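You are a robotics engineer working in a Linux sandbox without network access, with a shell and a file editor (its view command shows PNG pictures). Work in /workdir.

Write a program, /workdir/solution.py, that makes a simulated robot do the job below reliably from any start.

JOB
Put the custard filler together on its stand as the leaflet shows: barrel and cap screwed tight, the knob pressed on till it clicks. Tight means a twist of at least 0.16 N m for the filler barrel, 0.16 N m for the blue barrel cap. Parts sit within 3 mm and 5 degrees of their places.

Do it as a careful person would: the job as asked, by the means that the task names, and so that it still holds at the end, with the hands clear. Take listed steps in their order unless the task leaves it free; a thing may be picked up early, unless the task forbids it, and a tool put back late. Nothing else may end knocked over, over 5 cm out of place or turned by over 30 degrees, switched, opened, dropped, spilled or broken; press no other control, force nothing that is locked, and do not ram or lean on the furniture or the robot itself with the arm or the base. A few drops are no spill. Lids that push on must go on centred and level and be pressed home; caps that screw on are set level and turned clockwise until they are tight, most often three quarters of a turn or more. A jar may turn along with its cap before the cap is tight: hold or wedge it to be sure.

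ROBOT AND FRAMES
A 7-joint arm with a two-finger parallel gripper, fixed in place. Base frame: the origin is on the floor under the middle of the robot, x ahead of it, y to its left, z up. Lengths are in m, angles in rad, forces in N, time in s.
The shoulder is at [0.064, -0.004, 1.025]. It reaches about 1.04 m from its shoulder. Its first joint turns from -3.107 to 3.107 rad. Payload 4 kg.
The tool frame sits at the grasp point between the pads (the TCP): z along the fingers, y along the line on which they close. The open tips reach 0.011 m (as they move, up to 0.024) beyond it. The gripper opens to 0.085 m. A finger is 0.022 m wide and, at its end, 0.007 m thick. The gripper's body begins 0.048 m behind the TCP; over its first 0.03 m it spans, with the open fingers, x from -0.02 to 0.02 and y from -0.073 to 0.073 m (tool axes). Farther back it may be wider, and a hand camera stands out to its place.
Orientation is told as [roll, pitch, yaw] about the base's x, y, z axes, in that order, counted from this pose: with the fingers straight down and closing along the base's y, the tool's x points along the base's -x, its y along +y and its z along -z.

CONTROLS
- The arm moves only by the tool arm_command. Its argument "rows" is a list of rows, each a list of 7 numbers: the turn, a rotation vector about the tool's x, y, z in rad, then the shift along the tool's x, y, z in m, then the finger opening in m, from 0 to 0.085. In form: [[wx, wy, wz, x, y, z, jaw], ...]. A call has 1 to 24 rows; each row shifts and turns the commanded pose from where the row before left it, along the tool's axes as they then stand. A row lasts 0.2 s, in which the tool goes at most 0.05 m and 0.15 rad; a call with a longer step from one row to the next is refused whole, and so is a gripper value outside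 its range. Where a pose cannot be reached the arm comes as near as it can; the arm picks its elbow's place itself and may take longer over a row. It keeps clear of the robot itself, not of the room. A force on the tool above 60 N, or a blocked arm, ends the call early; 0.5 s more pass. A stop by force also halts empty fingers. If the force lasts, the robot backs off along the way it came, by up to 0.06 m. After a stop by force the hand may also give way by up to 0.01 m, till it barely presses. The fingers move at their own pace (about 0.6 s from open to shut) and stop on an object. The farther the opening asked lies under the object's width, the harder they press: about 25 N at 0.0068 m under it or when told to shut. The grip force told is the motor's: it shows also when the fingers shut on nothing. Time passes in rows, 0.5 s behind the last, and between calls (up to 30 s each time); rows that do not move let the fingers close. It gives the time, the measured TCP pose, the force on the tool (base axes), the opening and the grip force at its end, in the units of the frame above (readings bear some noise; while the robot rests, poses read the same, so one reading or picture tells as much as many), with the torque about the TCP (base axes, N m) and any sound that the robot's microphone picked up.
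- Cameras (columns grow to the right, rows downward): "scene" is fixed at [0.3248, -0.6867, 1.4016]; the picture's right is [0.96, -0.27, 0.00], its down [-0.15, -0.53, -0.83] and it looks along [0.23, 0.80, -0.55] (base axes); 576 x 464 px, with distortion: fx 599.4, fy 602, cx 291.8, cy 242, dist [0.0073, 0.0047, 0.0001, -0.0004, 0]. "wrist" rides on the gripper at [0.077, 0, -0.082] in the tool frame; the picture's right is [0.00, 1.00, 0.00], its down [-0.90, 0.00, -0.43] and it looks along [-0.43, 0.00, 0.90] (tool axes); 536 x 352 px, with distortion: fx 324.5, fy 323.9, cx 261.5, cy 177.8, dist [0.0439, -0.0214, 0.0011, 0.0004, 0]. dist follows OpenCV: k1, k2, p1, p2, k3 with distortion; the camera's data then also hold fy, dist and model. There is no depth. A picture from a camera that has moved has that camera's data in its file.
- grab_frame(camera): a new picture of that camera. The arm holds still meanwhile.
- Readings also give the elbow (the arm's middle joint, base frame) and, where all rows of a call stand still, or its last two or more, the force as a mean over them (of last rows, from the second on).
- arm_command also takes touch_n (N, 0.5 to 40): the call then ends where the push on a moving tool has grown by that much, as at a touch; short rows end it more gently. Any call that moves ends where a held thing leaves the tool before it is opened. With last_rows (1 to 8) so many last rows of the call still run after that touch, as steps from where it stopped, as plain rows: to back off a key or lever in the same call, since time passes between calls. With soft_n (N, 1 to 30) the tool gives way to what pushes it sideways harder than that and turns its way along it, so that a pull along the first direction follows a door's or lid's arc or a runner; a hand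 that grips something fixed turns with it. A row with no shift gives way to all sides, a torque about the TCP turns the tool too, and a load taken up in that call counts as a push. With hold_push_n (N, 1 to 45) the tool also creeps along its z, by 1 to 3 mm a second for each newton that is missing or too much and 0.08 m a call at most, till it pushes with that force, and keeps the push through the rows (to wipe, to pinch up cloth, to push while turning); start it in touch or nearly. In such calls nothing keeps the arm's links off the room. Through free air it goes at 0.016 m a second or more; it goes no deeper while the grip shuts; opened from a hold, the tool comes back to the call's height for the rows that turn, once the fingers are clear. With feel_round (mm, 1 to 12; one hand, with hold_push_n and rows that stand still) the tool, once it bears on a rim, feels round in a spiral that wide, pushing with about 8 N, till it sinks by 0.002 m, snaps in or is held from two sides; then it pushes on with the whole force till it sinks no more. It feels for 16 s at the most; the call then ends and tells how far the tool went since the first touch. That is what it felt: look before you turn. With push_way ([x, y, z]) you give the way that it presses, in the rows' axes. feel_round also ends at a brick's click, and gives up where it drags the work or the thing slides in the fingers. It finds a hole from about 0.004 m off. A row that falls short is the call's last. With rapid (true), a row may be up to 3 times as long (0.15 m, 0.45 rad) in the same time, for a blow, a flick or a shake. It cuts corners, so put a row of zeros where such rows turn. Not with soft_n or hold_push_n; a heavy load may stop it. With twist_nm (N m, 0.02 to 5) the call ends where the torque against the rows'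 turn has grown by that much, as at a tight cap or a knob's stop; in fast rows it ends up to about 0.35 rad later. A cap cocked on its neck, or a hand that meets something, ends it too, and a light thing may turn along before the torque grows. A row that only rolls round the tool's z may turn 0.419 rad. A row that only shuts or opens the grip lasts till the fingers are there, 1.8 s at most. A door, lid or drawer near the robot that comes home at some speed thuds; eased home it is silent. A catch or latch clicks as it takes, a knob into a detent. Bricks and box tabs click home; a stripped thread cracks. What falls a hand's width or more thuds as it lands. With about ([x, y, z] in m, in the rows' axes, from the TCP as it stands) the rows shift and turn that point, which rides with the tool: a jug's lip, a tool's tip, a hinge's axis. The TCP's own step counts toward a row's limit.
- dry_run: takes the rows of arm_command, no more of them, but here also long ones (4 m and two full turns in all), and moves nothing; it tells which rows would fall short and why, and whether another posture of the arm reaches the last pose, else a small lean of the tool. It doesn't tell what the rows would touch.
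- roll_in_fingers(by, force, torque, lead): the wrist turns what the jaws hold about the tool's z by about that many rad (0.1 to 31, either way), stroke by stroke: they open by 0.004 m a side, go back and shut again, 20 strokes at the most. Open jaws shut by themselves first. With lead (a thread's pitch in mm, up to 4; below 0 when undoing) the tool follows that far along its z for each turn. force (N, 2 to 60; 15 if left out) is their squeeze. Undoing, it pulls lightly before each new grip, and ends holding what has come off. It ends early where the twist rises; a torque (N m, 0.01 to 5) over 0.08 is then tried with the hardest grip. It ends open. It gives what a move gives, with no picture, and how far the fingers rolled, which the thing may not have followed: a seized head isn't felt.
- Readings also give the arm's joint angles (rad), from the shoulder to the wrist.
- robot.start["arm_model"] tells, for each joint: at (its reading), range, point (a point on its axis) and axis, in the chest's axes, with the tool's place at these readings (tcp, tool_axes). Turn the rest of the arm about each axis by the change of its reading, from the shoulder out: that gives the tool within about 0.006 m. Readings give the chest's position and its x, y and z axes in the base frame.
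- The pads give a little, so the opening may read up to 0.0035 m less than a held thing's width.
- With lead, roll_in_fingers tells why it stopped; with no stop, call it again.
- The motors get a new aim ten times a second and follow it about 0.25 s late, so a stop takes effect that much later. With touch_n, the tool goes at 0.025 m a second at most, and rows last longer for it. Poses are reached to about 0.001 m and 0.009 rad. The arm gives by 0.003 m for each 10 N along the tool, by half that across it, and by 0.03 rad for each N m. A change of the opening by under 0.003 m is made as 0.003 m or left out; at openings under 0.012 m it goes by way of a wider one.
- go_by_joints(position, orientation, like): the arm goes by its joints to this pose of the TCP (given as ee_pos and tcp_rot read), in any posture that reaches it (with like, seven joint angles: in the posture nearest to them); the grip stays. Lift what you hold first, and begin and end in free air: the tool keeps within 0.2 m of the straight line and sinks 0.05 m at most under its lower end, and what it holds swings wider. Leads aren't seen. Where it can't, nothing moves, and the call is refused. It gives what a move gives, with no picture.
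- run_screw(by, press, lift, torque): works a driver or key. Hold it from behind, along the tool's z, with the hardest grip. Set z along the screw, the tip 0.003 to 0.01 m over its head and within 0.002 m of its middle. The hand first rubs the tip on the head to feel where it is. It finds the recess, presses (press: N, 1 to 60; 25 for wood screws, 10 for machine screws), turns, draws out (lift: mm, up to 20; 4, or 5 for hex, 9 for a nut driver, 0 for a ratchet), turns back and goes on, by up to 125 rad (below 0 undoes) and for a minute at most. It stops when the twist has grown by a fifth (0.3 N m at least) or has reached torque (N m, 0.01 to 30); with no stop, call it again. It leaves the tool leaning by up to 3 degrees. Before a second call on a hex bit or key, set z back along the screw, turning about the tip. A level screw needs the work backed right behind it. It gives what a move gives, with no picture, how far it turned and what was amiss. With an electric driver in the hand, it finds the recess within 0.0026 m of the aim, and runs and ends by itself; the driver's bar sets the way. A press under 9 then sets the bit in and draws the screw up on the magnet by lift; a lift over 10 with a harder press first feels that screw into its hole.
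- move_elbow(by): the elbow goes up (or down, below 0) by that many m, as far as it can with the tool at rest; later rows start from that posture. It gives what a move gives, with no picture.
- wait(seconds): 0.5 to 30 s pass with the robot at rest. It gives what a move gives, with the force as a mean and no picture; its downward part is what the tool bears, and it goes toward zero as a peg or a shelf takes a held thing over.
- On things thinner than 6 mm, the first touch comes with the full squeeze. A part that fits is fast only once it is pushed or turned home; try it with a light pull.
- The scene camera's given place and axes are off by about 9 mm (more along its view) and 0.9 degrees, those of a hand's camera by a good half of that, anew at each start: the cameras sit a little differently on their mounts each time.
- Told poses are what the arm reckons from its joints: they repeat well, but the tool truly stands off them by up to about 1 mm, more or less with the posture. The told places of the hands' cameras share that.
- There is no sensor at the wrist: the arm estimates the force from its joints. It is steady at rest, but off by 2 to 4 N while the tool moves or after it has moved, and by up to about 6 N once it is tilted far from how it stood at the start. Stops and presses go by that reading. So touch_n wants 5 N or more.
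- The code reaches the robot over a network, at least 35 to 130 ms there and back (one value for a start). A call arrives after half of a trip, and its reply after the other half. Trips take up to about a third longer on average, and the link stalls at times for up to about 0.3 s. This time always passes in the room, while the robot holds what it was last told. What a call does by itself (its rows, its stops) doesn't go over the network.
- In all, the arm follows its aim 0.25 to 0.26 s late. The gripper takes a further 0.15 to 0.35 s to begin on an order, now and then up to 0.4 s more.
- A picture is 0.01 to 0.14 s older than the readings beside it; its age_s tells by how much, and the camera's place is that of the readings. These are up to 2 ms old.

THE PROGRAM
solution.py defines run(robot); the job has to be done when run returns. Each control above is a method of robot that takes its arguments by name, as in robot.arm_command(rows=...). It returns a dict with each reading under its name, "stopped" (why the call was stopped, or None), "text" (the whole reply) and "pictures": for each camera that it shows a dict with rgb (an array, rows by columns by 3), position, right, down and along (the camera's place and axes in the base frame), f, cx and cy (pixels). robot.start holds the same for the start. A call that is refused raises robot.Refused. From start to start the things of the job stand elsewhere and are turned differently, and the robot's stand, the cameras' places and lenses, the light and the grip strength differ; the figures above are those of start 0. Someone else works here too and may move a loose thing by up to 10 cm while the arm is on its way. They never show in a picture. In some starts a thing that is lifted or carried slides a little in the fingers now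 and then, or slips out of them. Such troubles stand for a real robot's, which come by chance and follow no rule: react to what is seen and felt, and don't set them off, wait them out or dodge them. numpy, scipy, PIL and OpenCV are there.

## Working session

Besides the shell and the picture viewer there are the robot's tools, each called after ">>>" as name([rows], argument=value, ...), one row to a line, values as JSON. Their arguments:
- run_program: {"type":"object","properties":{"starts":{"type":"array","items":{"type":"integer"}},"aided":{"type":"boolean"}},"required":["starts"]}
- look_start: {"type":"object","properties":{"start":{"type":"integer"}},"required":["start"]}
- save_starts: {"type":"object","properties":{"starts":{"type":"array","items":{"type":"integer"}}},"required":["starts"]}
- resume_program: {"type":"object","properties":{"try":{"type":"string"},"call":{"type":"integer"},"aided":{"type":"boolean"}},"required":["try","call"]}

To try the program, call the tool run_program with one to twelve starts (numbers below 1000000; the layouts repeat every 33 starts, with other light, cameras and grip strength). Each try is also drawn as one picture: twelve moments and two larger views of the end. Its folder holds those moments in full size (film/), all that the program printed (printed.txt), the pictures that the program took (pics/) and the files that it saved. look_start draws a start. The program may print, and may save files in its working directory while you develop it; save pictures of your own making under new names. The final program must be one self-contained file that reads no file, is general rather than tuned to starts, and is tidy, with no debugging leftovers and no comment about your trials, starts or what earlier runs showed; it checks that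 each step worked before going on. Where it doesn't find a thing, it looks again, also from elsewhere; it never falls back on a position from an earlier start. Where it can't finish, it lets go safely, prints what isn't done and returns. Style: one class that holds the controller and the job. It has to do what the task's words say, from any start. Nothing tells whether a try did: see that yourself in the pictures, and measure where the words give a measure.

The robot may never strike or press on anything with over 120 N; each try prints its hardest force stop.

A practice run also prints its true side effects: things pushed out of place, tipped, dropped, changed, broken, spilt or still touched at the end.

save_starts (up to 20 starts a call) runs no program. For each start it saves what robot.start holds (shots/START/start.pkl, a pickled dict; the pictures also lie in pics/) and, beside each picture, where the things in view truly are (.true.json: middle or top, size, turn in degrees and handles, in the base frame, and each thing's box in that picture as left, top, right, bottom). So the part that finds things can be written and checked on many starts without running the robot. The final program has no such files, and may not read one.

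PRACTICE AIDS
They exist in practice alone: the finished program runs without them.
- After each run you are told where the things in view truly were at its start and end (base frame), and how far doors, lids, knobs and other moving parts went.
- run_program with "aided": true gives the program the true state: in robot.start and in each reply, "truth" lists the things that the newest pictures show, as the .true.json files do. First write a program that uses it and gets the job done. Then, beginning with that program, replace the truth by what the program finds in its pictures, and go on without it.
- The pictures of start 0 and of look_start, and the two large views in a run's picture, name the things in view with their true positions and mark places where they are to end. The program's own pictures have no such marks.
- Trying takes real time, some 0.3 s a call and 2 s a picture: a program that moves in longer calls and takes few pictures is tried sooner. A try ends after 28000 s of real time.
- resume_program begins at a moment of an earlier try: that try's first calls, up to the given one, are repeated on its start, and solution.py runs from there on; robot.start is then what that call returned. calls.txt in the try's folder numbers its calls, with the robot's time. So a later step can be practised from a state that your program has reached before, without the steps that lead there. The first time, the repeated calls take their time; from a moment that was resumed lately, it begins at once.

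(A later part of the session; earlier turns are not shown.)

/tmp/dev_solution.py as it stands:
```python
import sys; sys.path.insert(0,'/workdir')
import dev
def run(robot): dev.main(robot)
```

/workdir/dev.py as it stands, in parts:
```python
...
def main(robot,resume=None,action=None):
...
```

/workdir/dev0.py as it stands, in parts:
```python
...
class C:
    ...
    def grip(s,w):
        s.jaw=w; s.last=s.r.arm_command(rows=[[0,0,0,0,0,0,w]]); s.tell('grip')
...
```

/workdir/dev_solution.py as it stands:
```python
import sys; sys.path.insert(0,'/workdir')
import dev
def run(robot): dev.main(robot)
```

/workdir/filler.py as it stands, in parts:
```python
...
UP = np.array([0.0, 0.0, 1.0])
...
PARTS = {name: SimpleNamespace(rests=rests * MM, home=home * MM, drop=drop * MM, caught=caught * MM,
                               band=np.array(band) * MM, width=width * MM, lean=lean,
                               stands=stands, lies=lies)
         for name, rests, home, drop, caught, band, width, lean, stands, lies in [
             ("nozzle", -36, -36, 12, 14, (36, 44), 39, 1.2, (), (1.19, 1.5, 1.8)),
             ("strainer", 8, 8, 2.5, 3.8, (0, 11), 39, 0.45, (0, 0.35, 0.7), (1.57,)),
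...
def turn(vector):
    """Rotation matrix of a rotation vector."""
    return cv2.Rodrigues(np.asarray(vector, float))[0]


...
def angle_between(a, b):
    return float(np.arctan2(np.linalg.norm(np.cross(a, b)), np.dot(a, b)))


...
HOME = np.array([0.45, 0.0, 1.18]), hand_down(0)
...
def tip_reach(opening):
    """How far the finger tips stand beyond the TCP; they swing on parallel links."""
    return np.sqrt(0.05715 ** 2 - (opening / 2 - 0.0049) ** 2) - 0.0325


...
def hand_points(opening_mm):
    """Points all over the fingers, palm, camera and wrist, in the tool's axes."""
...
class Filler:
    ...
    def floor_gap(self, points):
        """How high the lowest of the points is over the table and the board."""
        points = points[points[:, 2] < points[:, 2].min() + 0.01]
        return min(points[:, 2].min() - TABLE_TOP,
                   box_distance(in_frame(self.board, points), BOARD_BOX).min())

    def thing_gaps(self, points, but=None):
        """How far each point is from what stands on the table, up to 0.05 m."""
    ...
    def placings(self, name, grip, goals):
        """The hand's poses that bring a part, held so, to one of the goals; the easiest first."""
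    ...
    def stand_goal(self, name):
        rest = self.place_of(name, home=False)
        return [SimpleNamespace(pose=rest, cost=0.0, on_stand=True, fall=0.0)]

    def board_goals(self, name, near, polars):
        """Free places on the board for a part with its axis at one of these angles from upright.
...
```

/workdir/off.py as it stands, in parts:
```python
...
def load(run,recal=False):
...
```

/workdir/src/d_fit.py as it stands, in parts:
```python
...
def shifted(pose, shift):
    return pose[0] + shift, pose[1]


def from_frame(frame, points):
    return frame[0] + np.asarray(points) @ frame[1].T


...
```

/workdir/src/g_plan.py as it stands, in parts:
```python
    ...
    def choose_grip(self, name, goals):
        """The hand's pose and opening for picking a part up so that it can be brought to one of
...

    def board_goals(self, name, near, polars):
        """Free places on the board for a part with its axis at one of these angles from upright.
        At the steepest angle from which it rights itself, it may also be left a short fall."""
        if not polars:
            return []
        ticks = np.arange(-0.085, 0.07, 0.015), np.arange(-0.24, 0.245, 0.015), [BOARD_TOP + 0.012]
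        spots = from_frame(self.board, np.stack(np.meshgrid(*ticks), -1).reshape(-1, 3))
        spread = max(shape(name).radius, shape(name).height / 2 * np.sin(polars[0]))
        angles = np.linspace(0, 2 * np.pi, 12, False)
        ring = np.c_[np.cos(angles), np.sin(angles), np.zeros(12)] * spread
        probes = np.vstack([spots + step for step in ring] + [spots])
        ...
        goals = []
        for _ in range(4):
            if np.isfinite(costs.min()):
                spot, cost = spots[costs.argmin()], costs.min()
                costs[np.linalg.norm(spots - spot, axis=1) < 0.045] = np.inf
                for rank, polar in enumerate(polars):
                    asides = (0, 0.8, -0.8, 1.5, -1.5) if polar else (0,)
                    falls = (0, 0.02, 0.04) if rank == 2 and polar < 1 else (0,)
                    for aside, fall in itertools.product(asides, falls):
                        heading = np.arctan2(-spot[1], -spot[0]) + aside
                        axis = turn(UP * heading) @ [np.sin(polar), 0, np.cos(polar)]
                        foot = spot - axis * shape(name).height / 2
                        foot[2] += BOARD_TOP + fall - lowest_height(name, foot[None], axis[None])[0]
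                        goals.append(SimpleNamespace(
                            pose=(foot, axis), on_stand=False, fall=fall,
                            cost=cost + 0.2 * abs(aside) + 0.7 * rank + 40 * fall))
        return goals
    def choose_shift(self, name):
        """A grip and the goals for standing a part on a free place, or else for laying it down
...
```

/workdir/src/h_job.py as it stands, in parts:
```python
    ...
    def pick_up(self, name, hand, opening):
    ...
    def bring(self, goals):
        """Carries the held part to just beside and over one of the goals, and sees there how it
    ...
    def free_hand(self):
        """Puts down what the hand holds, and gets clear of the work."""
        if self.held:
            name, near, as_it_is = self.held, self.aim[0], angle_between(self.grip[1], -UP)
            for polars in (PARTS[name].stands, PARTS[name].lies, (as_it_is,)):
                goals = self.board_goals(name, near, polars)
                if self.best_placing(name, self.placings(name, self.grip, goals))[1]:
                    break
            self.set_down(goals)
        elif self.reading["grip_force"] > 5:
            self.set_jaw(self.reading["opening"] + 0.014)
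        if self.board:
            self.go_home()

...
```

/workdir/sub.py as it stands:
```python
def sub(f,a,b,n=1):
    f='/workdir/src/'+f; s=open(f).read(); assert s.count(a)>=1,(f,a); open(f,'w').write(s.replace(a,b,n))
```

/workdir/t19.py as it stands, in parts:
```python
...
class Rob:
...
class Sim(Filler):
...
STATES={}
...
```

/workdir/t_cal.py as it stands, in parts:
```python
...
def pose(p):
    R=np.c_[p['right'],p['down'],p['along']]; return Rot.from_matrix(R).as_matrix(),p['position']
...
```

```bash
cd /workdir && grep -v "free hand strainer\|cannot be put" runs/028_start214/log.txt | tail -22 | cut -c1-220; tail -16 runs/028_start214/calls.log | cut -c1-200; echo; grep -B14 -A5 "piston is no longer" runs/028_start207/log.txt | cut -c1-200; echo; grep -B14 -A10 "no way to grip" runs/028_start208/log.txt | cut -c1-160; cat src/b_geom.py
```

```text
113 t195 free hand None
145 t236   stand nec d[ 0.7 -0.   0. ] 0.0d s0.41 [-0.5 -0.7]
158 t276   stand nec d[0.1 0.1 0. ] 0.0d s0.53 [-0.4 -0.6]
158 t276 found noz 1.5mm,1d, str 0.9mm,-0d, bar 0.6mm,0d, pis 1.0mm,0d, cap 0.6mm,0d, col 1.2mm,2d, kno 0.9mm,3d board [ 0.58 -0.02] 0.0 0.0 stand [ 0.58  -0.021]
158 t276 ===== nozzle
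166 t289 check nozzle None ['noz d[ 0.2  0.6 -1.7] 0.0d s0.28', 'noz d[-0.5 -0.2 -3.2] 0.0d s0.27', 'noz d[ 0.4  0.4 -1.3] 0.0d s0.26', 'noz d[-1.3 -1.3 -0.2] 6.5d s0.34'] ([0.583, -0.037, 0.911], 0)
178 t303   search noz 1.0mm,0d 0.80 s0.76 15.8s 3
178 t303 located noz 1.0mm,0d
178 t303 grip nozzle goals 1 lean 0 tilt 0 head -30 foot [-0.     0.    53.754] open 61 1.2s
184 t318   reach noz d[ 0.3 -0.3  0. ] 0.0d s0.70
191 t326   held ['noz d[-0.8  0.6  0.3] 2.1d s0.63'] 0.2 noz 0.8mm,-1d
191 t326   stand nec d[-0.2 -0.3  0. ] 0.0d s0.56 [-0.5 -0.8]
195 t334   lower nozzle True [-0.  -0.1  4.4] 2 calls
206 t348 check nozzle -0.8 ['noz d[ 0.1 -0.  -0.8] 0.0d s0.72', 'noz d[ 0.1 -0.  -5.3] 0.0d s0.73', 'noz d[ 0.3 -0.1 -1.6] 0.0d s0.36', 'noz d[-0.1  0.1  0. ] 0.4d s0.74'] ([0.58, -0.02, 0.875], 0)
206 t348 ===== strainer
220 t365   search str 0.7mm,-0d 0.95 s0.73 6.4s 3
220 t365 located str 0.7mm,-0d
220 t365 grip strainer goals 1 lean 0 tilt 16 head 93 foot [ 0.    -0.    24.754] open 61 6.4s
227 t382   reach str d[0.  0.1 0. ] 0.0d s0.71
236 t396   held ['str d[ 0.8 -2.5  3.1] 3.2d s0.78'] 4.7 str 1.2mm,1d
Not done: strainer, barrel, piston, cap, collar, knob.
real 804 s, cpu 100 s
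219 wait {'seconds': 0.5} t=364.7 p=[0.5632, 0.2717, 0.888] r=[-0.005, 0.002, 1.691] F=[0.6, -1.4, -0.5] T=[0.43, -0.02, 0.19] o=0.0853 g=0.1 J=[0.99, 0.94, 1.08, 1.29, -0.81, 1.36, -1.4] 
220 shot 44 locate strainer
222 arm_ {'rows': 1} t=370.7 p=[0.5632, 0.2717, 0.888] r=[-0.005, 0.002, 1.691] F=[0.6, -1.3, -0.5] T=[0.41, -0.03, 0.18] o=0.0612 g=0.1 J=[0.99, 0.94, 1.08, 1.29, -0.81, 1.36, -1.4] 
223 arm_ {'rows': 24} t=376.1 p=[0.5629, 0.2755, 0.8799] r=[0.063, -0.248, -1.757] F=[0.3, 1.3, -0.5] T=[-0.22, -0.01, -0.06] o=0.0612 g=0.2 J=[0.85, 0.9, 0.52, 1.11, -0.17, 1.32, 0.96] 
224 arm_ {'rows': 2} t=377.3 p=[0.5633, 0.2757, 0.8788] r=[-0.005, -0.272, -1.511] F=[1.3, 1.3, -2.0] T=[-0.26, 0.07, -0.06] o=0.0612 g=0.0 J=[0.82, 0.9, 0.45, 1.09, -0.11, 1.34, 1.16] 
225 wait {'seconds': 0.5} t=378.4 p=[0.5632, 0.2758, 0.8793] r=[-0.005, -0.272, -1.514] F=[1.2, 1.0, -2.1] T=[-0.21, 0.07, -0.06] o=0.0612 g=0.0 J=[0.82, 0.9, 0.46, 1.09, -0.11, 1.34, 1.16] 
226 shot 45 reach strainer
227 arm_ {'rows': 13, 'touch_n': 8} t=381.9 p=[0.5632, 0.2758, 0.8288] r=[-0.002, -0.281, -1.515] F=[-0.1, 0.0, 0.2] T=[-0.06, -0.14, 0.22] o=0.0612 g=0.0 J=[0.83, 0.96, 0.46, 1.14, -0.13, 1.23, 1.15]
228 arm_ {'rows': 1} t=383.3 p=[0.5634, 0.2758, 0.8296] r=[-0.002, -0.281, -1.515] F=[0.6, -1.1, 2.4] T=[0.11, -0.01, 0.11] o=0.0388 g=35.2 J=[0.83, 0.96, 0.46, 1.13, -0.13, 1.24, 1.15] 
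229 wait {'seconds': 0.5} t=384.5 p=[0.5634, 0.2759, 0.8296] r=[-0.004, -0.283, -1.513] F=[0.9, -0.8, 3.0] T=[0.09, 0.0, 0.11] o=0.0388 g=35.6 J=[0.83, 0.96, 0.46, 1.13, -0.13, 1.24, 1.15] 
230 arm_ {'rows': 5} t=386.1 p=[0.5635, 0.2765, 0.8793] r=[-0.002, -0.281, -1.515] F=[1.1, -0.7, -0.5] T=[-0.03, 0.19, -0.04] o=0.0388 g=35.4 J=[0.83, 0.9, 0.46, 1.08, -0.11, 1.34, 1.15] 
232 arm_ {'rows': 24} t=392.3 p=[0.5641, 0.0317, 1.0238] r=[0.002, 0.005, 2.033] F=[0.7, -1.7, 0.5] T=[0.27, 0.16, 0.08] o=0.0388 g=34.9 J=[0.66, 0.67, 1.14, 1.31, -0.59, 1.52, -0.7] 
233 arm_ {'rows': 1} t=393.1 p=[0.5639, 0.0218, 1.0299] r=[-0.007, -0.007, 1.921] F=[-0.3, 1.6, -1.0] T=[-0.23, 0.17, 0.01] o=0.0388 g=35.0 J=[0.64, 0.66, 1.16, 1.31, -0.61, 1.54, -0.77] 
234 arm_ {'rows': 3} t=394.4 p=[0.5644, 0.0212, 0.9396] r=[-0.007, -0.007, 1.923] F=[1.1, 0.6, 2.8] T=[-0.2, 0.31, 0.16] o=0.0388 g=35.5 J=[0.65, 0.75, 1.12, 1.49, -0.7, 1.33, -0.68] 
235 wait {'seconds': 0.5} t=395.5 p=[0.5644, 0.0216, 0.94] r=[-0.007, -0.007, 1.923] F=[1.2, 0.7, 2.4] T=[-0.22, 0.32, 0.16] o=0.0388 g=34.8 J=[0.65, 0.75, 1.12, 1.49, -0.7, 1.33, -0.68] 
236 shot 46 put

969 t1692   search pis 1004.4mm,49d !! 0.58 s0.10 2.0s 1
981 t1710   search pis 980.0mm,60d !! 0.41 s0.16 5.4s 3
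Setback: the piston is not where it seemed to be.
981 t1710 free hand None
1012 t1754   stand bar d[-0.1  0.2  0. ] 0.0d s0.57 [0.3 0.5]
1012 t1754 found pis 968.1mm,60d !!, cap 1.3mm,3d, col 0.8mm,1d, kno 0.5mm,1d board [0.682 0.03 ] 0.0 0.0 stand [0.68 0.03]
1012 t1754 ===== piston
1020 t1785 check piston None ['pis d[ 0.4 -0.5  0. ] 0.0d s0.25', 'pis d[ 0.4 -0.5 -0.8] 0.0d s0.25', 'pis d[0.5 0.1 2.1] 0.0d s0.23', 'pis d[ 0.   0.5 -0.5] 0.9d s0.23'] ([0.659, -0.319, 0.014], 97)
1028 t1796   search pis 970.4mm,54d !! 0.51 s0.19 2.8s 2
1028 t1796 located pis 970.4mm,54d !!
1028 t1796 NO grip piston 1 0.2s
1028 t1796 NO grip piston 4 0.5s
1028 t1796 grip piston goals 20 lean 120 tilt 32 head -80 foot [-93.531   0.    -30.861] open 34 3.1s
1035 t1812   reach pis d[-0.3  2.   0. ] 0.0d s0.18
Setback: the piston is no longer where it was.
1035 t1812 free hand None
Not done: piston, cap, collar, knob.
real 2537 s, cpu 475 s

205 t344 free hand None
237 t381   stand nec d[-0.1  0.1  0. ] 0.0d s0.49 [-0.5 -0.3]
253 t415   stand nec d[ 0.  -0.2  0. ] 0.0d s0.53 [-0.5 -0.6]
253 t415 found noz 1.7mm,0d, str 1.0mm,2d, bar 1.5mm,0d, pis 1.3mm,0d, cap 0.8mm,2d, col 1.2mm,1d, kno 0.9mm,1d board [ 0.63  -0.022] 0.0 0.0 stand [ 0.63  -0.0
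253 t415 ===== nozzle
261 t428 check nozzle None ['noz d[ 0.3 -0.2 -2.1] 0.0d s0.24', 'noz d[ 0.2 -0.  -4.2] 0.0d s0.28', 'noz d[ 0.2  0.6 -1.2] 0.0d s0.20', 'noz d[ 0.8  1.7 -1.2] 7
273 t441   search noz 1.6mm,0d 0.78 s0.64 3.6s 3
273 t441 located noz 1.6mm,0d
273 t441 NO grip nozzle 1 0.8s
273 t441 NO grip nozzle 60 7.5s
273 t441 NO grip nozzle 20 4.5s
273 t441 NO grip nozzle 1 0.9s
273 t441 NO grip nozzle 60 14.1s
273 t441 NO grip nozzle 20 5.3s
Setback: no way to grip the nozzle.
273 t441 free hand None
304 t508   stand nec d[-0.   0.2  0. ] 0.0d s0.48 [-0.5 -0.3]
320 t543   stand nec d[ 0.1 -0.1  0. ] 0.0d s0.55 [-0.4 -0.5]
320 t543 found noz 1.4mm,0d, str 1.7mm,6d !!, bar 1.4mm,0d, pis 1.0mm,0d, cap 0.5mm,3d, col 0.9mm,1d, kno 0.6mm,2d board [ 0.632 -0.02 ] 0.0 0.0 stand [ 0.63 -0
320 t543 ===== nozzle
328 t556 check nozzle None ['noz d[ 0.5  0.1 -2.7] 0.0d s0.27', 'noz d[ 0.3 -0.1 -3.2] 0.0d s0.28', 'noz d[-0.   0.2 -1.7] 0.0d s0.23', 'noz d[ 0.5  3.1 -0.7] 1
340 t569   search noz 1.1mm,0d 0.79 s0.66 2.8s 3
340 t569 located noz 1.1mm,0d
340 t569 NO grip nozzle 1 0.9s
340 t569 grip nozzle goals 60 lean 105 tilt 37 head -28 foot [-38.637  -0.      8.901] open 46 6.9s
# ---------------------------------------------------------------- geometry

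def unit(v):
    v = np.asarray(v, float)
    return v / np.maximum(np.linalg.norm(v, axis=-1, keepdims=True), 1e-12)


def turn(vector):
    """Rotation matrix of a rotation vector."""
    return cv2.Rodrigues(np.asarray(vector, float))[0]


def turn_of(matrix):
    """Rotation vector of a rotation matrix."""
    return Rotation.from_matrix(matrix).as_rotvec()


def wrap(angle):
    return (angle + np.pi) % (2 * np.pi) - np.pi


def angle_between(a, b):
    return float(np.arctan2(np.linalg.norm(np.cross(a, b)), np.dot(a, b)))


def swing(a, b):
    """The shortest rotation vector that takes direction a to direction b."""
    axis = np.cross(a, b)
    if np.linalg.norm(axis) < 1e-9:
        axis = square_to(a)
    return unit(axis) * angle_between(a, b)


def square_to(axis):
    return unit(np.cross(axis, np.eye(3)[np.argmin(np.abs(axis))]))


def hand_down(heading, lean=0.0):
    """Fingers down, the camera's side toward the heading; a lean points them that way too."""
    return turn(UP * heading) @ np.diag([1.0, -1.0, -1.0]) @ turn([0, lean, 0])


def leaning_out(rotation, heading, lean):
    return hand_down(heading, lean) @ hand_down(heading).T @ rotation


HOME = np.array([0.45, 0.0, 1.18]), hand_down(0)
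WRIST_STRAIGHT = np.array([0.65, 0.0, 1.4]), hand_down(0, 1.3)


def pose_to_see(target, distance, rotation):
    """The hand's pose, so turned, that has the target in the middle of the camera's picture."""
    return target - rotation @ (CAMERA_PLACE + distance * CAMERA_SIGHT), rotation


def swing_and_heading(pose):
    """Splits a hand's rotation, counting the heading so that the wrist joint need not wrap."""
    position, rotation = pose
    lean = swing(-UP, rotation[:, 2])
    side = turn(-lean) @ rotation[:, 0]
    outward = np.arctan2(position[1], position[0])
    return lean, outward + wrap(np.arctan2(side[1], side[0]) - outward)


def poses_between(start, goal, step, turn_step):
    (lean0, heading0), (lean1, heading1) = swing_and_heading(start), swing_and_heading(goal)
    shift = goal[0] - start[0]
    angle = np.linalg.norm(lean1 - lean0) + abs(heading1 - heading0)
    count = int(np.ceil(max(np.linalg.norm(shift) / step, angle / turn_step, 1)))
    return [(start[0] + u * shift,
             turn(lean0 + u * (lean1 - lean0)) @ hand_down(heading0 + u * (heading1 - heading0)))
            for u in np.arange(1, count + 1) / count]


def rows_through(start, poses, jaw):
    return [[*map(float, turn_of(r0.T @ r1)), *map(float, r0.T @ (p1 - p0)), float(jaw)]
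            for (p0, r0), (p1, r1) in zip([start] + poses, poses)]


def to_base(hand, part_pose):
    return hand[0] + hand[1] @ part_pose[0], hand[1] @ part_pose[1]


def to_hand(hand, part_pose):
    return hand[1].T @ (part_pose[0] - hand[0]), hand[1].T @ part_pose[1]


# ---------------------------------------------------------------- solids

@lru_cache(maxsize=None)
def shape(name):
    """A part's section, with maps over (height, radius) of signed distance and nearest paint."""
    corners = np.array([corner[:2] for corner in SECTIONS[name]]) * MM
    paints = np.array([PAINTS.index(corner[2]) for corner in SECTIONS[name]])
    radius, height = corners.max(0)
    cell, rim = 0.25 * MM, 0.01
    grid = np.stack(np.meshgrid(np.arange(0, radius + rim, cell),
                                np.arange(-rim, height + rim, cell)), -1)
    distances, inside = [], np.zeros(grid.shape[:2], bool)
    for a, b in zip(corners, np.roll(corners, -1, 0)):
        along = np.clip((grid - a) @ (b - a) / np.sum((b - a) ** 2), 0, 1)
        distance = np.linalg.norm(grid - a - along[..., None] * (b - a), axis=-1)
        distances.append(distance + (a[0] == b[0] == 0))
        if a[1] != b[1]:
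            crossing = a[0] + (grid[..., 1] - a[1]) * (b[0] - a[0]) / (b[1] - a[1])
            inside ^= ((a[1] > grid[..., 1]) != (b[1] > grid[..., 1])) & (grid[..., 0] < crossing)
    return SimpleNamespace(corners=corners, radius=radius, height=height, cell=cell, rim=rim,
                           distance=np.min(distances, 0) * np.where(inside, -1, 1),
                           paint=paints[np.argmin(distances, 0)], paints=paints)


def section_lookup(name, radius, height):
    """Signed distance to the part, and the paint there, at places in its own section."""
    s = shape(name)
    r = np.minimum(radius, s.radius + s.rim - 2 * s.cell)
    z = np.clip(height, -s.rim, s.height + s.rim - 2 * s.cell)
    index = ((z + s.rim) / s.cell + 0.5).astype(int), (r / s.cell + 0.5).astype(int)
    return s.distance[index] + np.hypot(radius - r, height - z), s.paint[index]


def part_distance(points, name, pose):
    offset = points - pose[0]
    height = offset @ pose[1]
    radius = np.sqrt(np.maximum(np.sum(offset ** 2, -1) - height ** 2, 0))
    return section_lookup(name, radius, height)[0]


def box_distance(points, box):
    low, high = np.array(box)
    beyond = np.abs(points - (low + high) / 2) - (high - low) / 2
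    return np.linalg.norm(np.maximum(beyond, 0), axis=-1) + np.minimum(beyond.max(-1), 0)


def middle(name, pose):
    return pose[0] + pose[1] * shape(name).height / 2


def part_points(name, pose, spacing=0.006):
    """Points all over a part's surface."""
    corners = shape(name).corners
    section = np.vstack([np.linspace(a, b, int(np.linalg.norm(b - a) / spacing) + 1, False)
                         for a, b in zip(corners, np.roll(corners, -1, 0))])
    x = square_to(pose[1])
    angles = np.linspace(0, 2 * np.pi, 20, False)[:, None]
    spokes = np.cos(angles) * x + np.sin(angles) * np.cross(pose[1], x)
    points = section[:, :1, None] * spokes + section[:, 1:, None] * pose[1]
    return pose[0] + points.reshape(-1, 3)


def tip_reach(opening):
    """How far the finger tips stand beyond the TCP; they swing on parallel links."""
    return np.sqrt(0.05715 ** 2 - (opening / 2 - 0.0049) ** 2) - 0.0325


def finger_boxes(opening):
    """The pad, back and links of both fingers, in the tool's axes."""
    y, tip = opening / 2, tip_reach(opening)
    boxes = [((-0.011, y, tip - 0.0375), (0.011, y + 0.007, tip)),
             ((-0.011, y + 0.007, tip - 0.022), (0.011, y + 0.013, tip - 0.007)),
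             ((-0.0135, y + 0.005, tip - 0.04), (0.0135, y + 0.019, tip - 0.022)),
             ((-0.0135, y + 0.003, tip - 0.052), (0.0135, y + 0.028, tip - 0.04))]
    for u in (0.0, 0.25, 0.5, 0.75):
        z = (tip - 0.04) * (1 - u) - 0.072 * u
        inner = (y + 0.001) * (1 - u) + 0.002 * u
        boxes.append(((-0.0195, inner, z - 0.012), (0.0195, max(y + 0.031, 0.052 * u + 0.02), z)))
    mirrored = [((lo[0], -hi[1], lo[2]), (hi[0], -lo[1], hi[2])) for lo, hi in boxes]
    return boxes + mirrored


@lru_cache(maxsize=None)
def hand_points(opening_mm):
    """Points all over the fingers, palm, camera and wrist, in the tool's axes."""
    body = [((-0.02, -0.03, -0.08), (0.02, 0.03, -0.048)),
            ((-0.02, -0.068, -0.09), (0.02, 0.068, -0.065)),
            ((0.066, -0.018, -0.125), (0.11, 0.018, -0.08)),
            ((0.04, -0.008, -0.13), (0.07, 0.008, -0.105)),
            ((-0.07, -0.022, -0.128), (-0.04, 0.022, -0.068)),
            ((0.04, -0.048, -0.2), (0.088, 0.048, -0.135))]
    clouds = []
    for boxes, spacing in ((finger_boxes(opening_mm * MM), 0.006), (body, 0.011)):
        for low, high in boxes:
            ticks = [np.linspace(a, b, int((b - a) / spacing) + 2) for a, b in zip(low, high)]
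            grid = np.stack(np.meshgrid(*ticks), -1).reshape(-1, 3)
            clouds.append(grid[box_distance(grid, (low, high)) > -1e-6])
    angles = np.linspace(0, 2 * np.pi, 20, False)
    for z in np.arange(-0.078, -0.38, -0.016):
        radius = np.interp(-z, [0.078, 0.094, 0.24, 0.27], [0.036, 0.047, 0.047, 0.062])
        clouds.append(np.c_[radius * np.cos(angles), radius * np.sin(angles), np.full(20, z)])
    points = np.vstack(clouds)
    return points[np.unique(np.round(points / 0.005), axis=0, return_index=True)[1]]


# ---------------------------------------------------------------- the arm's kinematics

def arm_chain(model, joints):
    """The tool's pose and its Jacobian at these joint angles."""
    rotation, shift = np.eye(3), model.origin
    points, axes = [], []
    for point, axis, angle in zip(model.points, model.axes, joints - model.at):
        points.append(shift + rotation @ point)
        axes.append(rotation @ axis)
        rotation = rotation @ turn(axis * angle)
        shift = points[-1] - rotation @ point
    tcp = shift + rotation @ model.tcp
    jacobian = np.hstack([np.cross(axes, tcp - np.array(points)), axes]).T
    return (tcp, rotation @ model.tool), jacobian


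def arm_posture(model, pose):
    """Elbow-up joint angles that reach the pose well inside their ranges, or None."""
    outward = np.arctan2(pose[0][1], pose[0][0])
    joints = np.array([outward, 0.6, 0, 1.4, 0, 1.1, swing_and_heading(pose)[1] - outward])
    low, high = model.range[:, 0] + 0.12, model.range[:, 1] - 0.12
    low[3] = 0.35
    for _ in range(30):
        (tcp, tool), jacobian = arm_chain(model, joints)
        error = np.r_[pose[0] - tcp, cv2.Rodrigues(pose[1] @ tool.T)[0].ravel()]
        if np.abs(error).max() < 0.001:
            return joints
        jacobian[:, 2] *= 0.3
        step = jacobian.T @ np.linalg.solve(jacobian @ jacobian.T + 1e-4 * np.eye(6), error)
        step[2] *= 0.3
        joints = np.clip(joints + step / max(1, np.abs(step).max() / 0.4), low, high)
    return None
```

```bash
cd /workdir && cat > t31.py <<'E'
from t19 import *
D=pickle.load(open('runs/028_start214/shots.pkl','rb')); print([(n,l) for n,(l,s) in sorted(D['states'].items())][-3:]); st=D['states'][236][1]
c=Sim(Rob(START)); c.__dict__.update({k:v for k,v in copy.deepcopy(st).items() if k in('arm','board','stand','parts','fitted','held','grip','first_grip','aim')}); c.log=[]; c.reading={**c.reading,'joint angles':[1]*7}
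print(c.grip,c.first_grip,np.degrees(angle_between(c.grip[1],-UP)))
name=c.held
print('fingers below foot', tip_reach(PARTS[name].width)-c.grip[0][2])
for goals in [c.stand_goal(name)]+[c.board_goals(name,c.aim[0],p) for p in (PARTS[name].stands,PARTS[name].lies,(angle_between(c.grip[1],-UP),))]:
    pl=c.placings(name,c.grip,goals); print(len(goals),len(pl))
    for cost,goal,hand in pl[:3]+pl[58:60]:
        slack=PARTS[name].drop if goal.on_stand else 0; shut=from_frame(shifted(hand,UP*slack),hand_points(round(PARTS[name].width/MM)))
        print('  ',round(cost,2),goal.pose[1],'floor %.1f things %.1f'%(c.floor_gap(shut)*1000,c.thing_gaps(shut,name).min()*1000))
E
OMP_NUM_THREADS=1 timeout 300 python t31.py; grep -n "def grips" -A45 src/d_fit.py; grep -n "def hands_on" -A22 src/d_fit.py;  grep -n "def awkwardness" -A14 src/d_fit.py
```

```text
[(206, 'fit_on strainer'), (230, 'put_on'), (236, 'free_hand')]
(array([-0.0004,  0.0001,  0.0207]), array([-0.0225, -0.0011, -0.9997])) (array([0.0003, 0.    , 0.0254]), array([-0.0062, -0.0041, -1.    ])) 1.288291453038504
fingers below foot 0.0020633587826584636
1 36
   0.0 [0. 0. 1.] floor 86.2 things 0.5
   0.01 [0. 0. 1.] floor 86.2 things 0.5
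   0.02 [0. 0. 1.] floor 86.2 things 0.5
84 3024
   0.26 [0. 0. 1.] floor -2.3 things 4.0
   0.26 [0. 0. 1.] floor -2.3 things 21.9
   0.27 [0. 0. 1.] floor -2.3 things 14.1
   0.42 [0. 0. 1.] floor -2.3 things 22.8
   0.42 [0. 0. 1.] floor -2.3 things 28.3
20 0
20 720
   0.26 [-0.0214 -0.0069  0.9997] floor -2.3 things 2.2
   0.26 [-0.0214 -0.0069  0.9997] floor -2.3 things 21.2
   0.27 [-0.0214 -0.0069  0.9997] floor -2.3 things 12.3
   0.42 [-0.0208  0.0084  0.9997] floor -2.2 things 22.3
   0.42 [-0.0199  0.0105  0.9997] floor -1.9 things 3.2
315:def grips(name):
316-    """Ways to hold a part: its pose in the hand, the hand's lean on it, and a cost."""
317-    part, found = PARTS[name], []
318-    low, high = part.band
319-    tip = tip_reach(part.width)
320-    stations = np.linspace(low + 0.012, high - 0.012, 4) if high > 0.05 else [(low + high) / 2]
321-    leans = np.radians([8, 16, 24, 35, 45, 55, 65, 78, 90, 105, 120, 135, 145, 160])
322-    asides = (0, -0.005, 0.005) if high - low < 0.02 else (0,)
323-    depths = np.array([0, 1.5, 3.5, 6, 9, 13, 18]) * MM
324-    for lean, station, aside, depth in itertools.product(
325-            np.r_[0, leans, -leans, np.pi], stations, asides, depths):
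326-        axis = np.array([np.sin(lean), 0, -np.cos(lean)])
327-        foot = np.array([aside, 0, tip - depth]) - station * axis
328-        line = foot + np.arange(low, high, 0.0005)[:, None] * axis
329-        on_pad = np.min([0.011 - np.abs(line[:, 0]), tip - line[:, 2], line[:, 2] - tip + 0.03], 0)
330-        contact = np.sum(ramp(on_pad, 0, 0.003)) * 0.0005
331-        if contact > 0.003 and on_pad.max() > 0.004:
332-            cost = (0.007 / contact + 0.3 * (lean < 0) + 100 * abs(aside)
333-                    + abs(line[:, 2].min() - tip))
334-            found.append(SimpleNamespace(pose=(foot, axis), lean=abs(lean), cost=cost))
335-    return found
336-
337-
338-def hands_on(grip, pose):
339-    """The poses of the hand, all round the part's axis, that hold it so: places and rotations."""
340-    axis = pose[1]
341-    level = unit(np.cross(UP, axis)) if abs(axis[2]) < 0.9995 else unit(np.cross(axis, [1, 0, 0]))
342-    angles = np.linspace(0, 2 * np.pi, 36, False)[:, None]
343-    sides = np.cos(angles) * level + np.sin(angles) * np.cross(axis, level)
344-    there = np.stack([np.tile(axis, (36, 1)), sides, np.cross(axis, sides)], -1)
345-    side = unit([0, 1, 0] - grip[1][1] * grip[1])
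346-    rotations = there @ np.array([grip[1], side, np.cross(grip[1], side)])
347-    return pose[0] - rotations @ grip[0], rotations
348-
349-
350-def awkwardness(positions, rotations, most_tilt=1.25):
351-    """A cost for each pose of the hand; infinite where it is surely out of the question."""
352-    tilt = np.arccos(np.clip(-rotations[:, 2, 2], -1, 1))
353-    wrists = positions - 0.311 * rotations[:, :, 2]
354-    stretch = np.linalg.norm(wrists - [0.064, 0, 1.025], axis=1)
355-    inward = -np.sum(unit(positions[:, :2]) * rotations[:, :2, 0], 1)
356-    cost = (1.2 * tilt ** 2 + 2 * rotations[:, 2, 1] ** 2 + 0.5 * ramp(inward, 0.3, 1)
357-            + 0.6 * ramp(stretch, 0.68, 0.73))
358-    return np.where((tilt < most_tilt) & (stretch < 0.73), cost, np.inf)
359-
360-
338:def hands_on(grip, pose):
339-    """The poses of the hand, all round the part's axis, that hold it so: places and rotations."""
340-    axis = pose[1]
341-    level = unit(np.cross(UP, axis)) if abs(axis[2]) < 0.9995 else unit(np.cross(axis, [1, 0, 0]))
342-    angles = np.linspace(0, 2 * np.pi, 36, False)[:, None]
343-    sides = np.cos(angles) * level + np.sin(angles) * np.cross(axis, level)
344-    there = np.stack([np.tile(axis, (36, 1)), sides, np.cross(axis, sides)], -1)
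345-    side = unit([0, 1, 0] - grip[1][1] * grip[1])
346-    rotations = there @ np.array([grip[1], side, np.cross(grip[1], side)])
347-    return pose[0] - rotations @ grip[0], rotations
348-
349-
350-def awkwardness(positions, rotations, most_tilt=1.25):
351-    """A cost for each pose of the hand; infinite where it is surely out of the question."""
352-    tilt = np.arccos(np.clip(-rotations[:, 2, 2], -1, 1))
353-    wrists = positions - 0.311 * rotations[:, :, 2]
354-    stretch = np.linalg.norm(wrists - [0.064, 0, 1.025], axis=1)
355-    inward = -np.sum(unit(positions[:, :2]) * rotations[:, :2, 0], 1)
356-    cost = (1.2 * tilt ** 2 + 2 * rotations[:, 2, 1] ** 2 + 0.5 * ramp(inward, 0.3, 1)
357-            + 0.6 * ramp(stretch, 0.68, 0.73))
358-    return np.where((tilt < most_tilt) & (stretch < 0.73), cost, np.inf)
359-
360-
350:def awkwardness(positions, rotations, most_tilt=1.25):
351-    """A cost for each pose of the hand; infinite where it is surely out of the question."""
352-    tilt = np.arccos(np.clip(-rotations[:, 2, 2], -1, 1))
353-    wrists = positions - 0.311 * rotations[:, :, 2]
354-    stretch = np.linalg.norm(wrists - [0.064, 0, 1.025], axis=1)
355-    inward = -np.sum(unit(positions[:, :2]) * rotations[:, :2, 0], 1)
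356-    cost = (1.2 * tilt ** 2 + 2 * rotations[:, 2, 1] ** 2 + 0.5 * ramp(inward, 0.3, 1)
357-            + 0.6 * ramp(stretch, 0.68, 0.73))
358-    return np.where((tilt < most_tilt) & (stretch < 0.73), cost, np.inf)
359-
360-
361-def right_way_up(name, pose):
362-    """The collar is the same from both ends: its upper or nearer end counts as its top."""
363-    if name == "collar" and pose[1] @ (UP - 0.3 * unit(pose[0] * [1, 1, 0])) < 0:
364-        return pose[0] + pose[1] * shape(name).height, -pose[1]
```

```bash
cd /workdir && python - <<'E'
from sub import sub
sub('g_plan.py','''    def board_goals(self, name, near, polars):
        """Free places on the board for a part with its axis at one of these angles from upright.
        At the steepest angle from which it rights itself, it may also be left a short fall."""''','''    def board_goals(self, name, near, polars, height=0.0):
        """Free places at a height over the board for a part with its axis at one of these angles
        from upright. At the steepest angle from which it rights itself, it may also be higher."""''')
sub('g_plan.py','''                    for aside, fall in itertools.product(asides, falls):''','''                    for aside, fall in itertools.product(asides, np.add(falls, height)):''')
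sub('h_job.py','''        """Puts down what the hand holds, and gets clear of the work."""
        if self.held:
            name, near, as_it_is = self.held, self.aim[0], angle_between(self.grip[1], -UP)
            for polars in (PARTS[name].stands, PARTS[name].lies, (as_it_is,)):
                goals = self.board_goals(name, near, polars)
''','''        """Puts down what the hand holds, and gets clear of the work. A part that has slid up
        between the fingers is let go a little over the board."""
        if self.held:
            name, near, as_it_is = self.held, self.aim[0], angle_between(self.grip[1], -UP)
            for height, polars in itertools.product(
                    (0, 0.006, 0.012, 0.025), (PARTS[name].stands, PARTS[name].lies, (as_it_is,))):
                goals = self.board_goals(name, near, polars, height)
''')
E
./build.sh; awk 'length>100' src/*.py; cat > t32.py <<'E'
"""can the hand always be freed, however the part sits in it?"""
from t19 import *
def job(a):
    name,seed=a; rng=np.random.default_rng([seed,len(name),5]); run,st=STATES[name][rng.integers(len(STATES[name]))]
    c=Sim(Rob(START)); c.__dict__.update({k:v for k,v in copy.deepcopy(st).items() if k in('arm','board','stand','parts','fitted')}); c.log=[]; c.aim=HOME; c.reading={**c.reading,'joint angles':[1]*7}
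    ch=c.choose_grip(name,c.stand_goal(name)) or (c.choose_shift(name) or [None])[0]
    if not ch: return name,seed,'nogrip',[]
    c.pick_up(name,*ch); pinch=np.array([0,0,0.015]); R=turn([0,rng.normal(0,0.3),0])
    c.grip=(R@(c.grip[0]-pinch)+pinch+rng.normal(0,[0.004,0,0.006]),R@c.grip[1])
    try: c.bring(c.stand_goal(name)); return name,seed,'stand',c.log
    except RuntimeError as e: pass
    try: c.free_hand(); return name,seed,'freed',c.log
    except RuntimeError as e: return name,seed,str(e),c.log
if __name__=='__main__':
    from collections import Counter
    with Pool(2) as p:
        for k,g in itertools.groupby(p.imap(job,[(n,s) for n in PARTS for s in range(int(sys.argv[1]))]),key=lambda r:r[0]):
            g=list(g); print(k,dict(Counter(r[2] for r in g)),[r[3][-1] for r in g if r[2]=='freed'],[r[1] for r in g if r[2] not in('stand','freed')],flush=True)
E
OMP_NUM_THREADS=1 timeout 560 python t32.py 20; cat > solution.py <<'E'
import sys; sys.path.insert(0,'/workdir')
import dev
def run(robot): dev.main(robot, resume=('028_start214', 236))
E
cat runs/01[5-9]_*/log.txt runs/02[1-8]_*/log.txt 2>/dev/null | grep Setback | sed -E 's/(nozzle|strainer|barrel|piston|cap|collar|knob)/X/' | sort | uniq -c | sort -rn
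```

```text
nozzle {'stand': 16, 'freed': 4} ['>4,h-3,t6', '>1,h-3,t2', '>68,h-3,t57', '>10,h-3,t17'] []
strainer {'freed': 11, 'stand': 9} ['>14,h3,t5', '>16,h-3,t5', '>19,h3,t10', '>23,h-3,t4', '>0,h3,t14', '>0,h-3,t47', '>18,h-3,t0', '>0,h-3,t42', '>24,h3,t0', '>20,h-3,t10', '>23,h-3,t4'] []
barrel {'freed': 18, 'stand': 2} ['>90,h-3,t25', '>0,h-3,t35', '>0,h-3,t49', '>0,h-3,t56', '>0,h-3,t38', '>90,h-3,t4', '>90,h-3,t11', '>90,h-3,t20', '>90,h-3,t15', '>0,h-3,t58', '>0,h-3,t37', '>0,h-3,t43', '>90,h-3,t15', '>0,h-3,t47', '>90,h-3,t4', '>0,h-3,t42', '>90,h-3,t17', '>0,h-3,t56'] []
piston {'stand': 12, 'freed': 8} ['>0,h-3,t43', '>97,h-3,t5', '>97,h-3,t21', '>97,h-3,t16', '>0,h-3,t4', '>0,h-3,t4', '>97,h-3,t16', '>0,h-3,t8'] []
cap {'freed': 3, 'stand': 17} ['>3,h-3,t5', '>0,h-3,t26', '>28,h-3,t5'] []
collar {'freed': 16, 'stand': 4} ['>90,h-3,t55', '>0,h-3,t43', '>139,h-3,t0', '>90,h-3,t56', '>90,h-3,t38', '>14,h-3,t60', '>90,h-3,t1', '>140,h-3,t0', '>90,h-3,t33', '>90,h-3,t37', '>90,h-3,t60', '>0,h-3,t43', '>90,h-3,t43', '>124,h-3,t0', '>137,h-3,t0', '>90,h-3,t56'] []
knob {'stand': 17, 'freed': 3} ['>0,h-3,t30', '>0,h-3,t34', '>0,h-3,t49'] []
     69 Setback: the X slipped out of the fingers.
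     39 Setback: the X is not where it seemed to be.
     26 Setback: no way to grip the X.
     21 Setback: the X cannot be put there as it is held.
     17 Setback: the X is not to be seen.
     13 Setback: the X is no longer where it was.
      6 Setback: no free way to the X.
      3 Setback: the fingers missed the X.
      1 Setback: the X is stuck before it is screwed home.
      1 Setback: the X is not tight.
      1 Setback: the X does not sit right on the stand.
      1 Setback: no place to look from.
      1 Setback: no free way with the X.
      1 Setback: it is not clear how the X sits in the fingers.
```

>>> resume_program(try="028_start214", call=236, aided=true)

```text
start 214: the program ran to its end; ended at 1206 s after 462 calls; force stops 0; side effects: none; picture: runs/029_start214/film.png
truly, at the start (base frame, m): brass nozzle middle [0.622, -0.162, 0.833], turned -4.0 degrees; green strainer middle [0.563, 0.271, 0.811], turned -142.0 degrees; piston rod middle [0.473, -0.207, 0.869], turned -86.0 degrees; red stop collar middle [0.668, -0.27, 0.824], turned -178.0 degrees; filler barrel middle [0.66, 0.23, 0.833], turned -143.0 degrees; blue barrel cap middle [0.457, 0.038, 0.817], turned -25.0 degrees; black push knob middle [0.549, -0.141, 0.823], turned 88.0 degrees
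truly, at the end (base frame, m): brass nozzle middle [0.581, -0.021, 0.875], turned -7.0 degrees; green strainer middle [0.581, -0.021, 0.899], turned 153.0 degrees; piston rod middle [0.581, -0.02, 0.969], turned -29.0 degrees; red stop collar middle [0.58, -0.02, 0.995], turned 154.0 degrees; filler barrel middle [0.58, -0.02, 0.923], turned -101.0 degrees; blue barrel cap middle [0.58, -0.02, 0.969], turned -97.0 degrees; black push knob middle [0.581, -0.02, 1.034], turned 138.0 degrees; filler stand middle [0.58, -0.02, 0.847], turned -90.0 degrees; yellow prep board middle [0.58, -0.02, 0.823], turned -90.0 degrees
```

```bash
cd /workdir && cp dev_solution.py solution.py && head -12 runs/029_start214/log.txt | cut -c1-160; grep -c Setback runs/029_start214/log.txt; grep -l "cannot be put\|no free way\|stuck before\|is not tight" runs/01[5-9]_*/log.txt runs/02[1-8]_*/log.txt
```

```text
236 t396 free hand strainer
241 t404   held ['str d[-0.   2.3  3.2] 2.0d s0.74'] 0.2 str 2.4mm,-1d
278 t454   stand noz d[-0.  -0.2  0. ] 0.0d s0.68 [-0.5 -1. ]
278 t454 found str 1.0mm,1d, bar 0.5mm,0d, pis 1.1mm,0d, cap 1.1mm,0d, col 1.2mm,1d, kno 0.8mm,2d board [ 0.582 -0.022] 0.0 0.0 stand [ 0.579 -0.021]
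278 t454 ===== strainer
286 t482 check strainer None ['str d[ 0.  -0.1 -1.3] 0.0d s0.36', 'str d[ 0.  -0.1 -5.8] 0.0d s0.36', 'str d[-0.1  0.  -0.9] 0.0d s0.19', 'str d[-0.2  0.1 -0. ]
301 t501   search str 0.7mm,1d 0.96 s0.79 1.9s 3
301 t501   search bar 0.6mm,0d 0.59 s0.62 2.8s 3
301 t501 located str 0.8mm,0d
301 t501 grip strainer goals 1 lean 0 tilt 0 head -10 foot [ 0.     0.    24.754] open 61 0.5s
309 t518   reach str d[ 0.4 -0.2  0. ] 0.0d s0.77
318 t528   held ['str d[-0.5  1.2 -1.6] 0.7d s0.80'] 1.0 str 2.6mm,0d
1
runs/016_start11/log.txt
runs/016_start5/log.txt
runs/018_start0/log.txt
runs/018_start9/log.txt
runs/023_start69/log.txt
runs/023_start91/log.txt
runs/028_start214/log.txt
```

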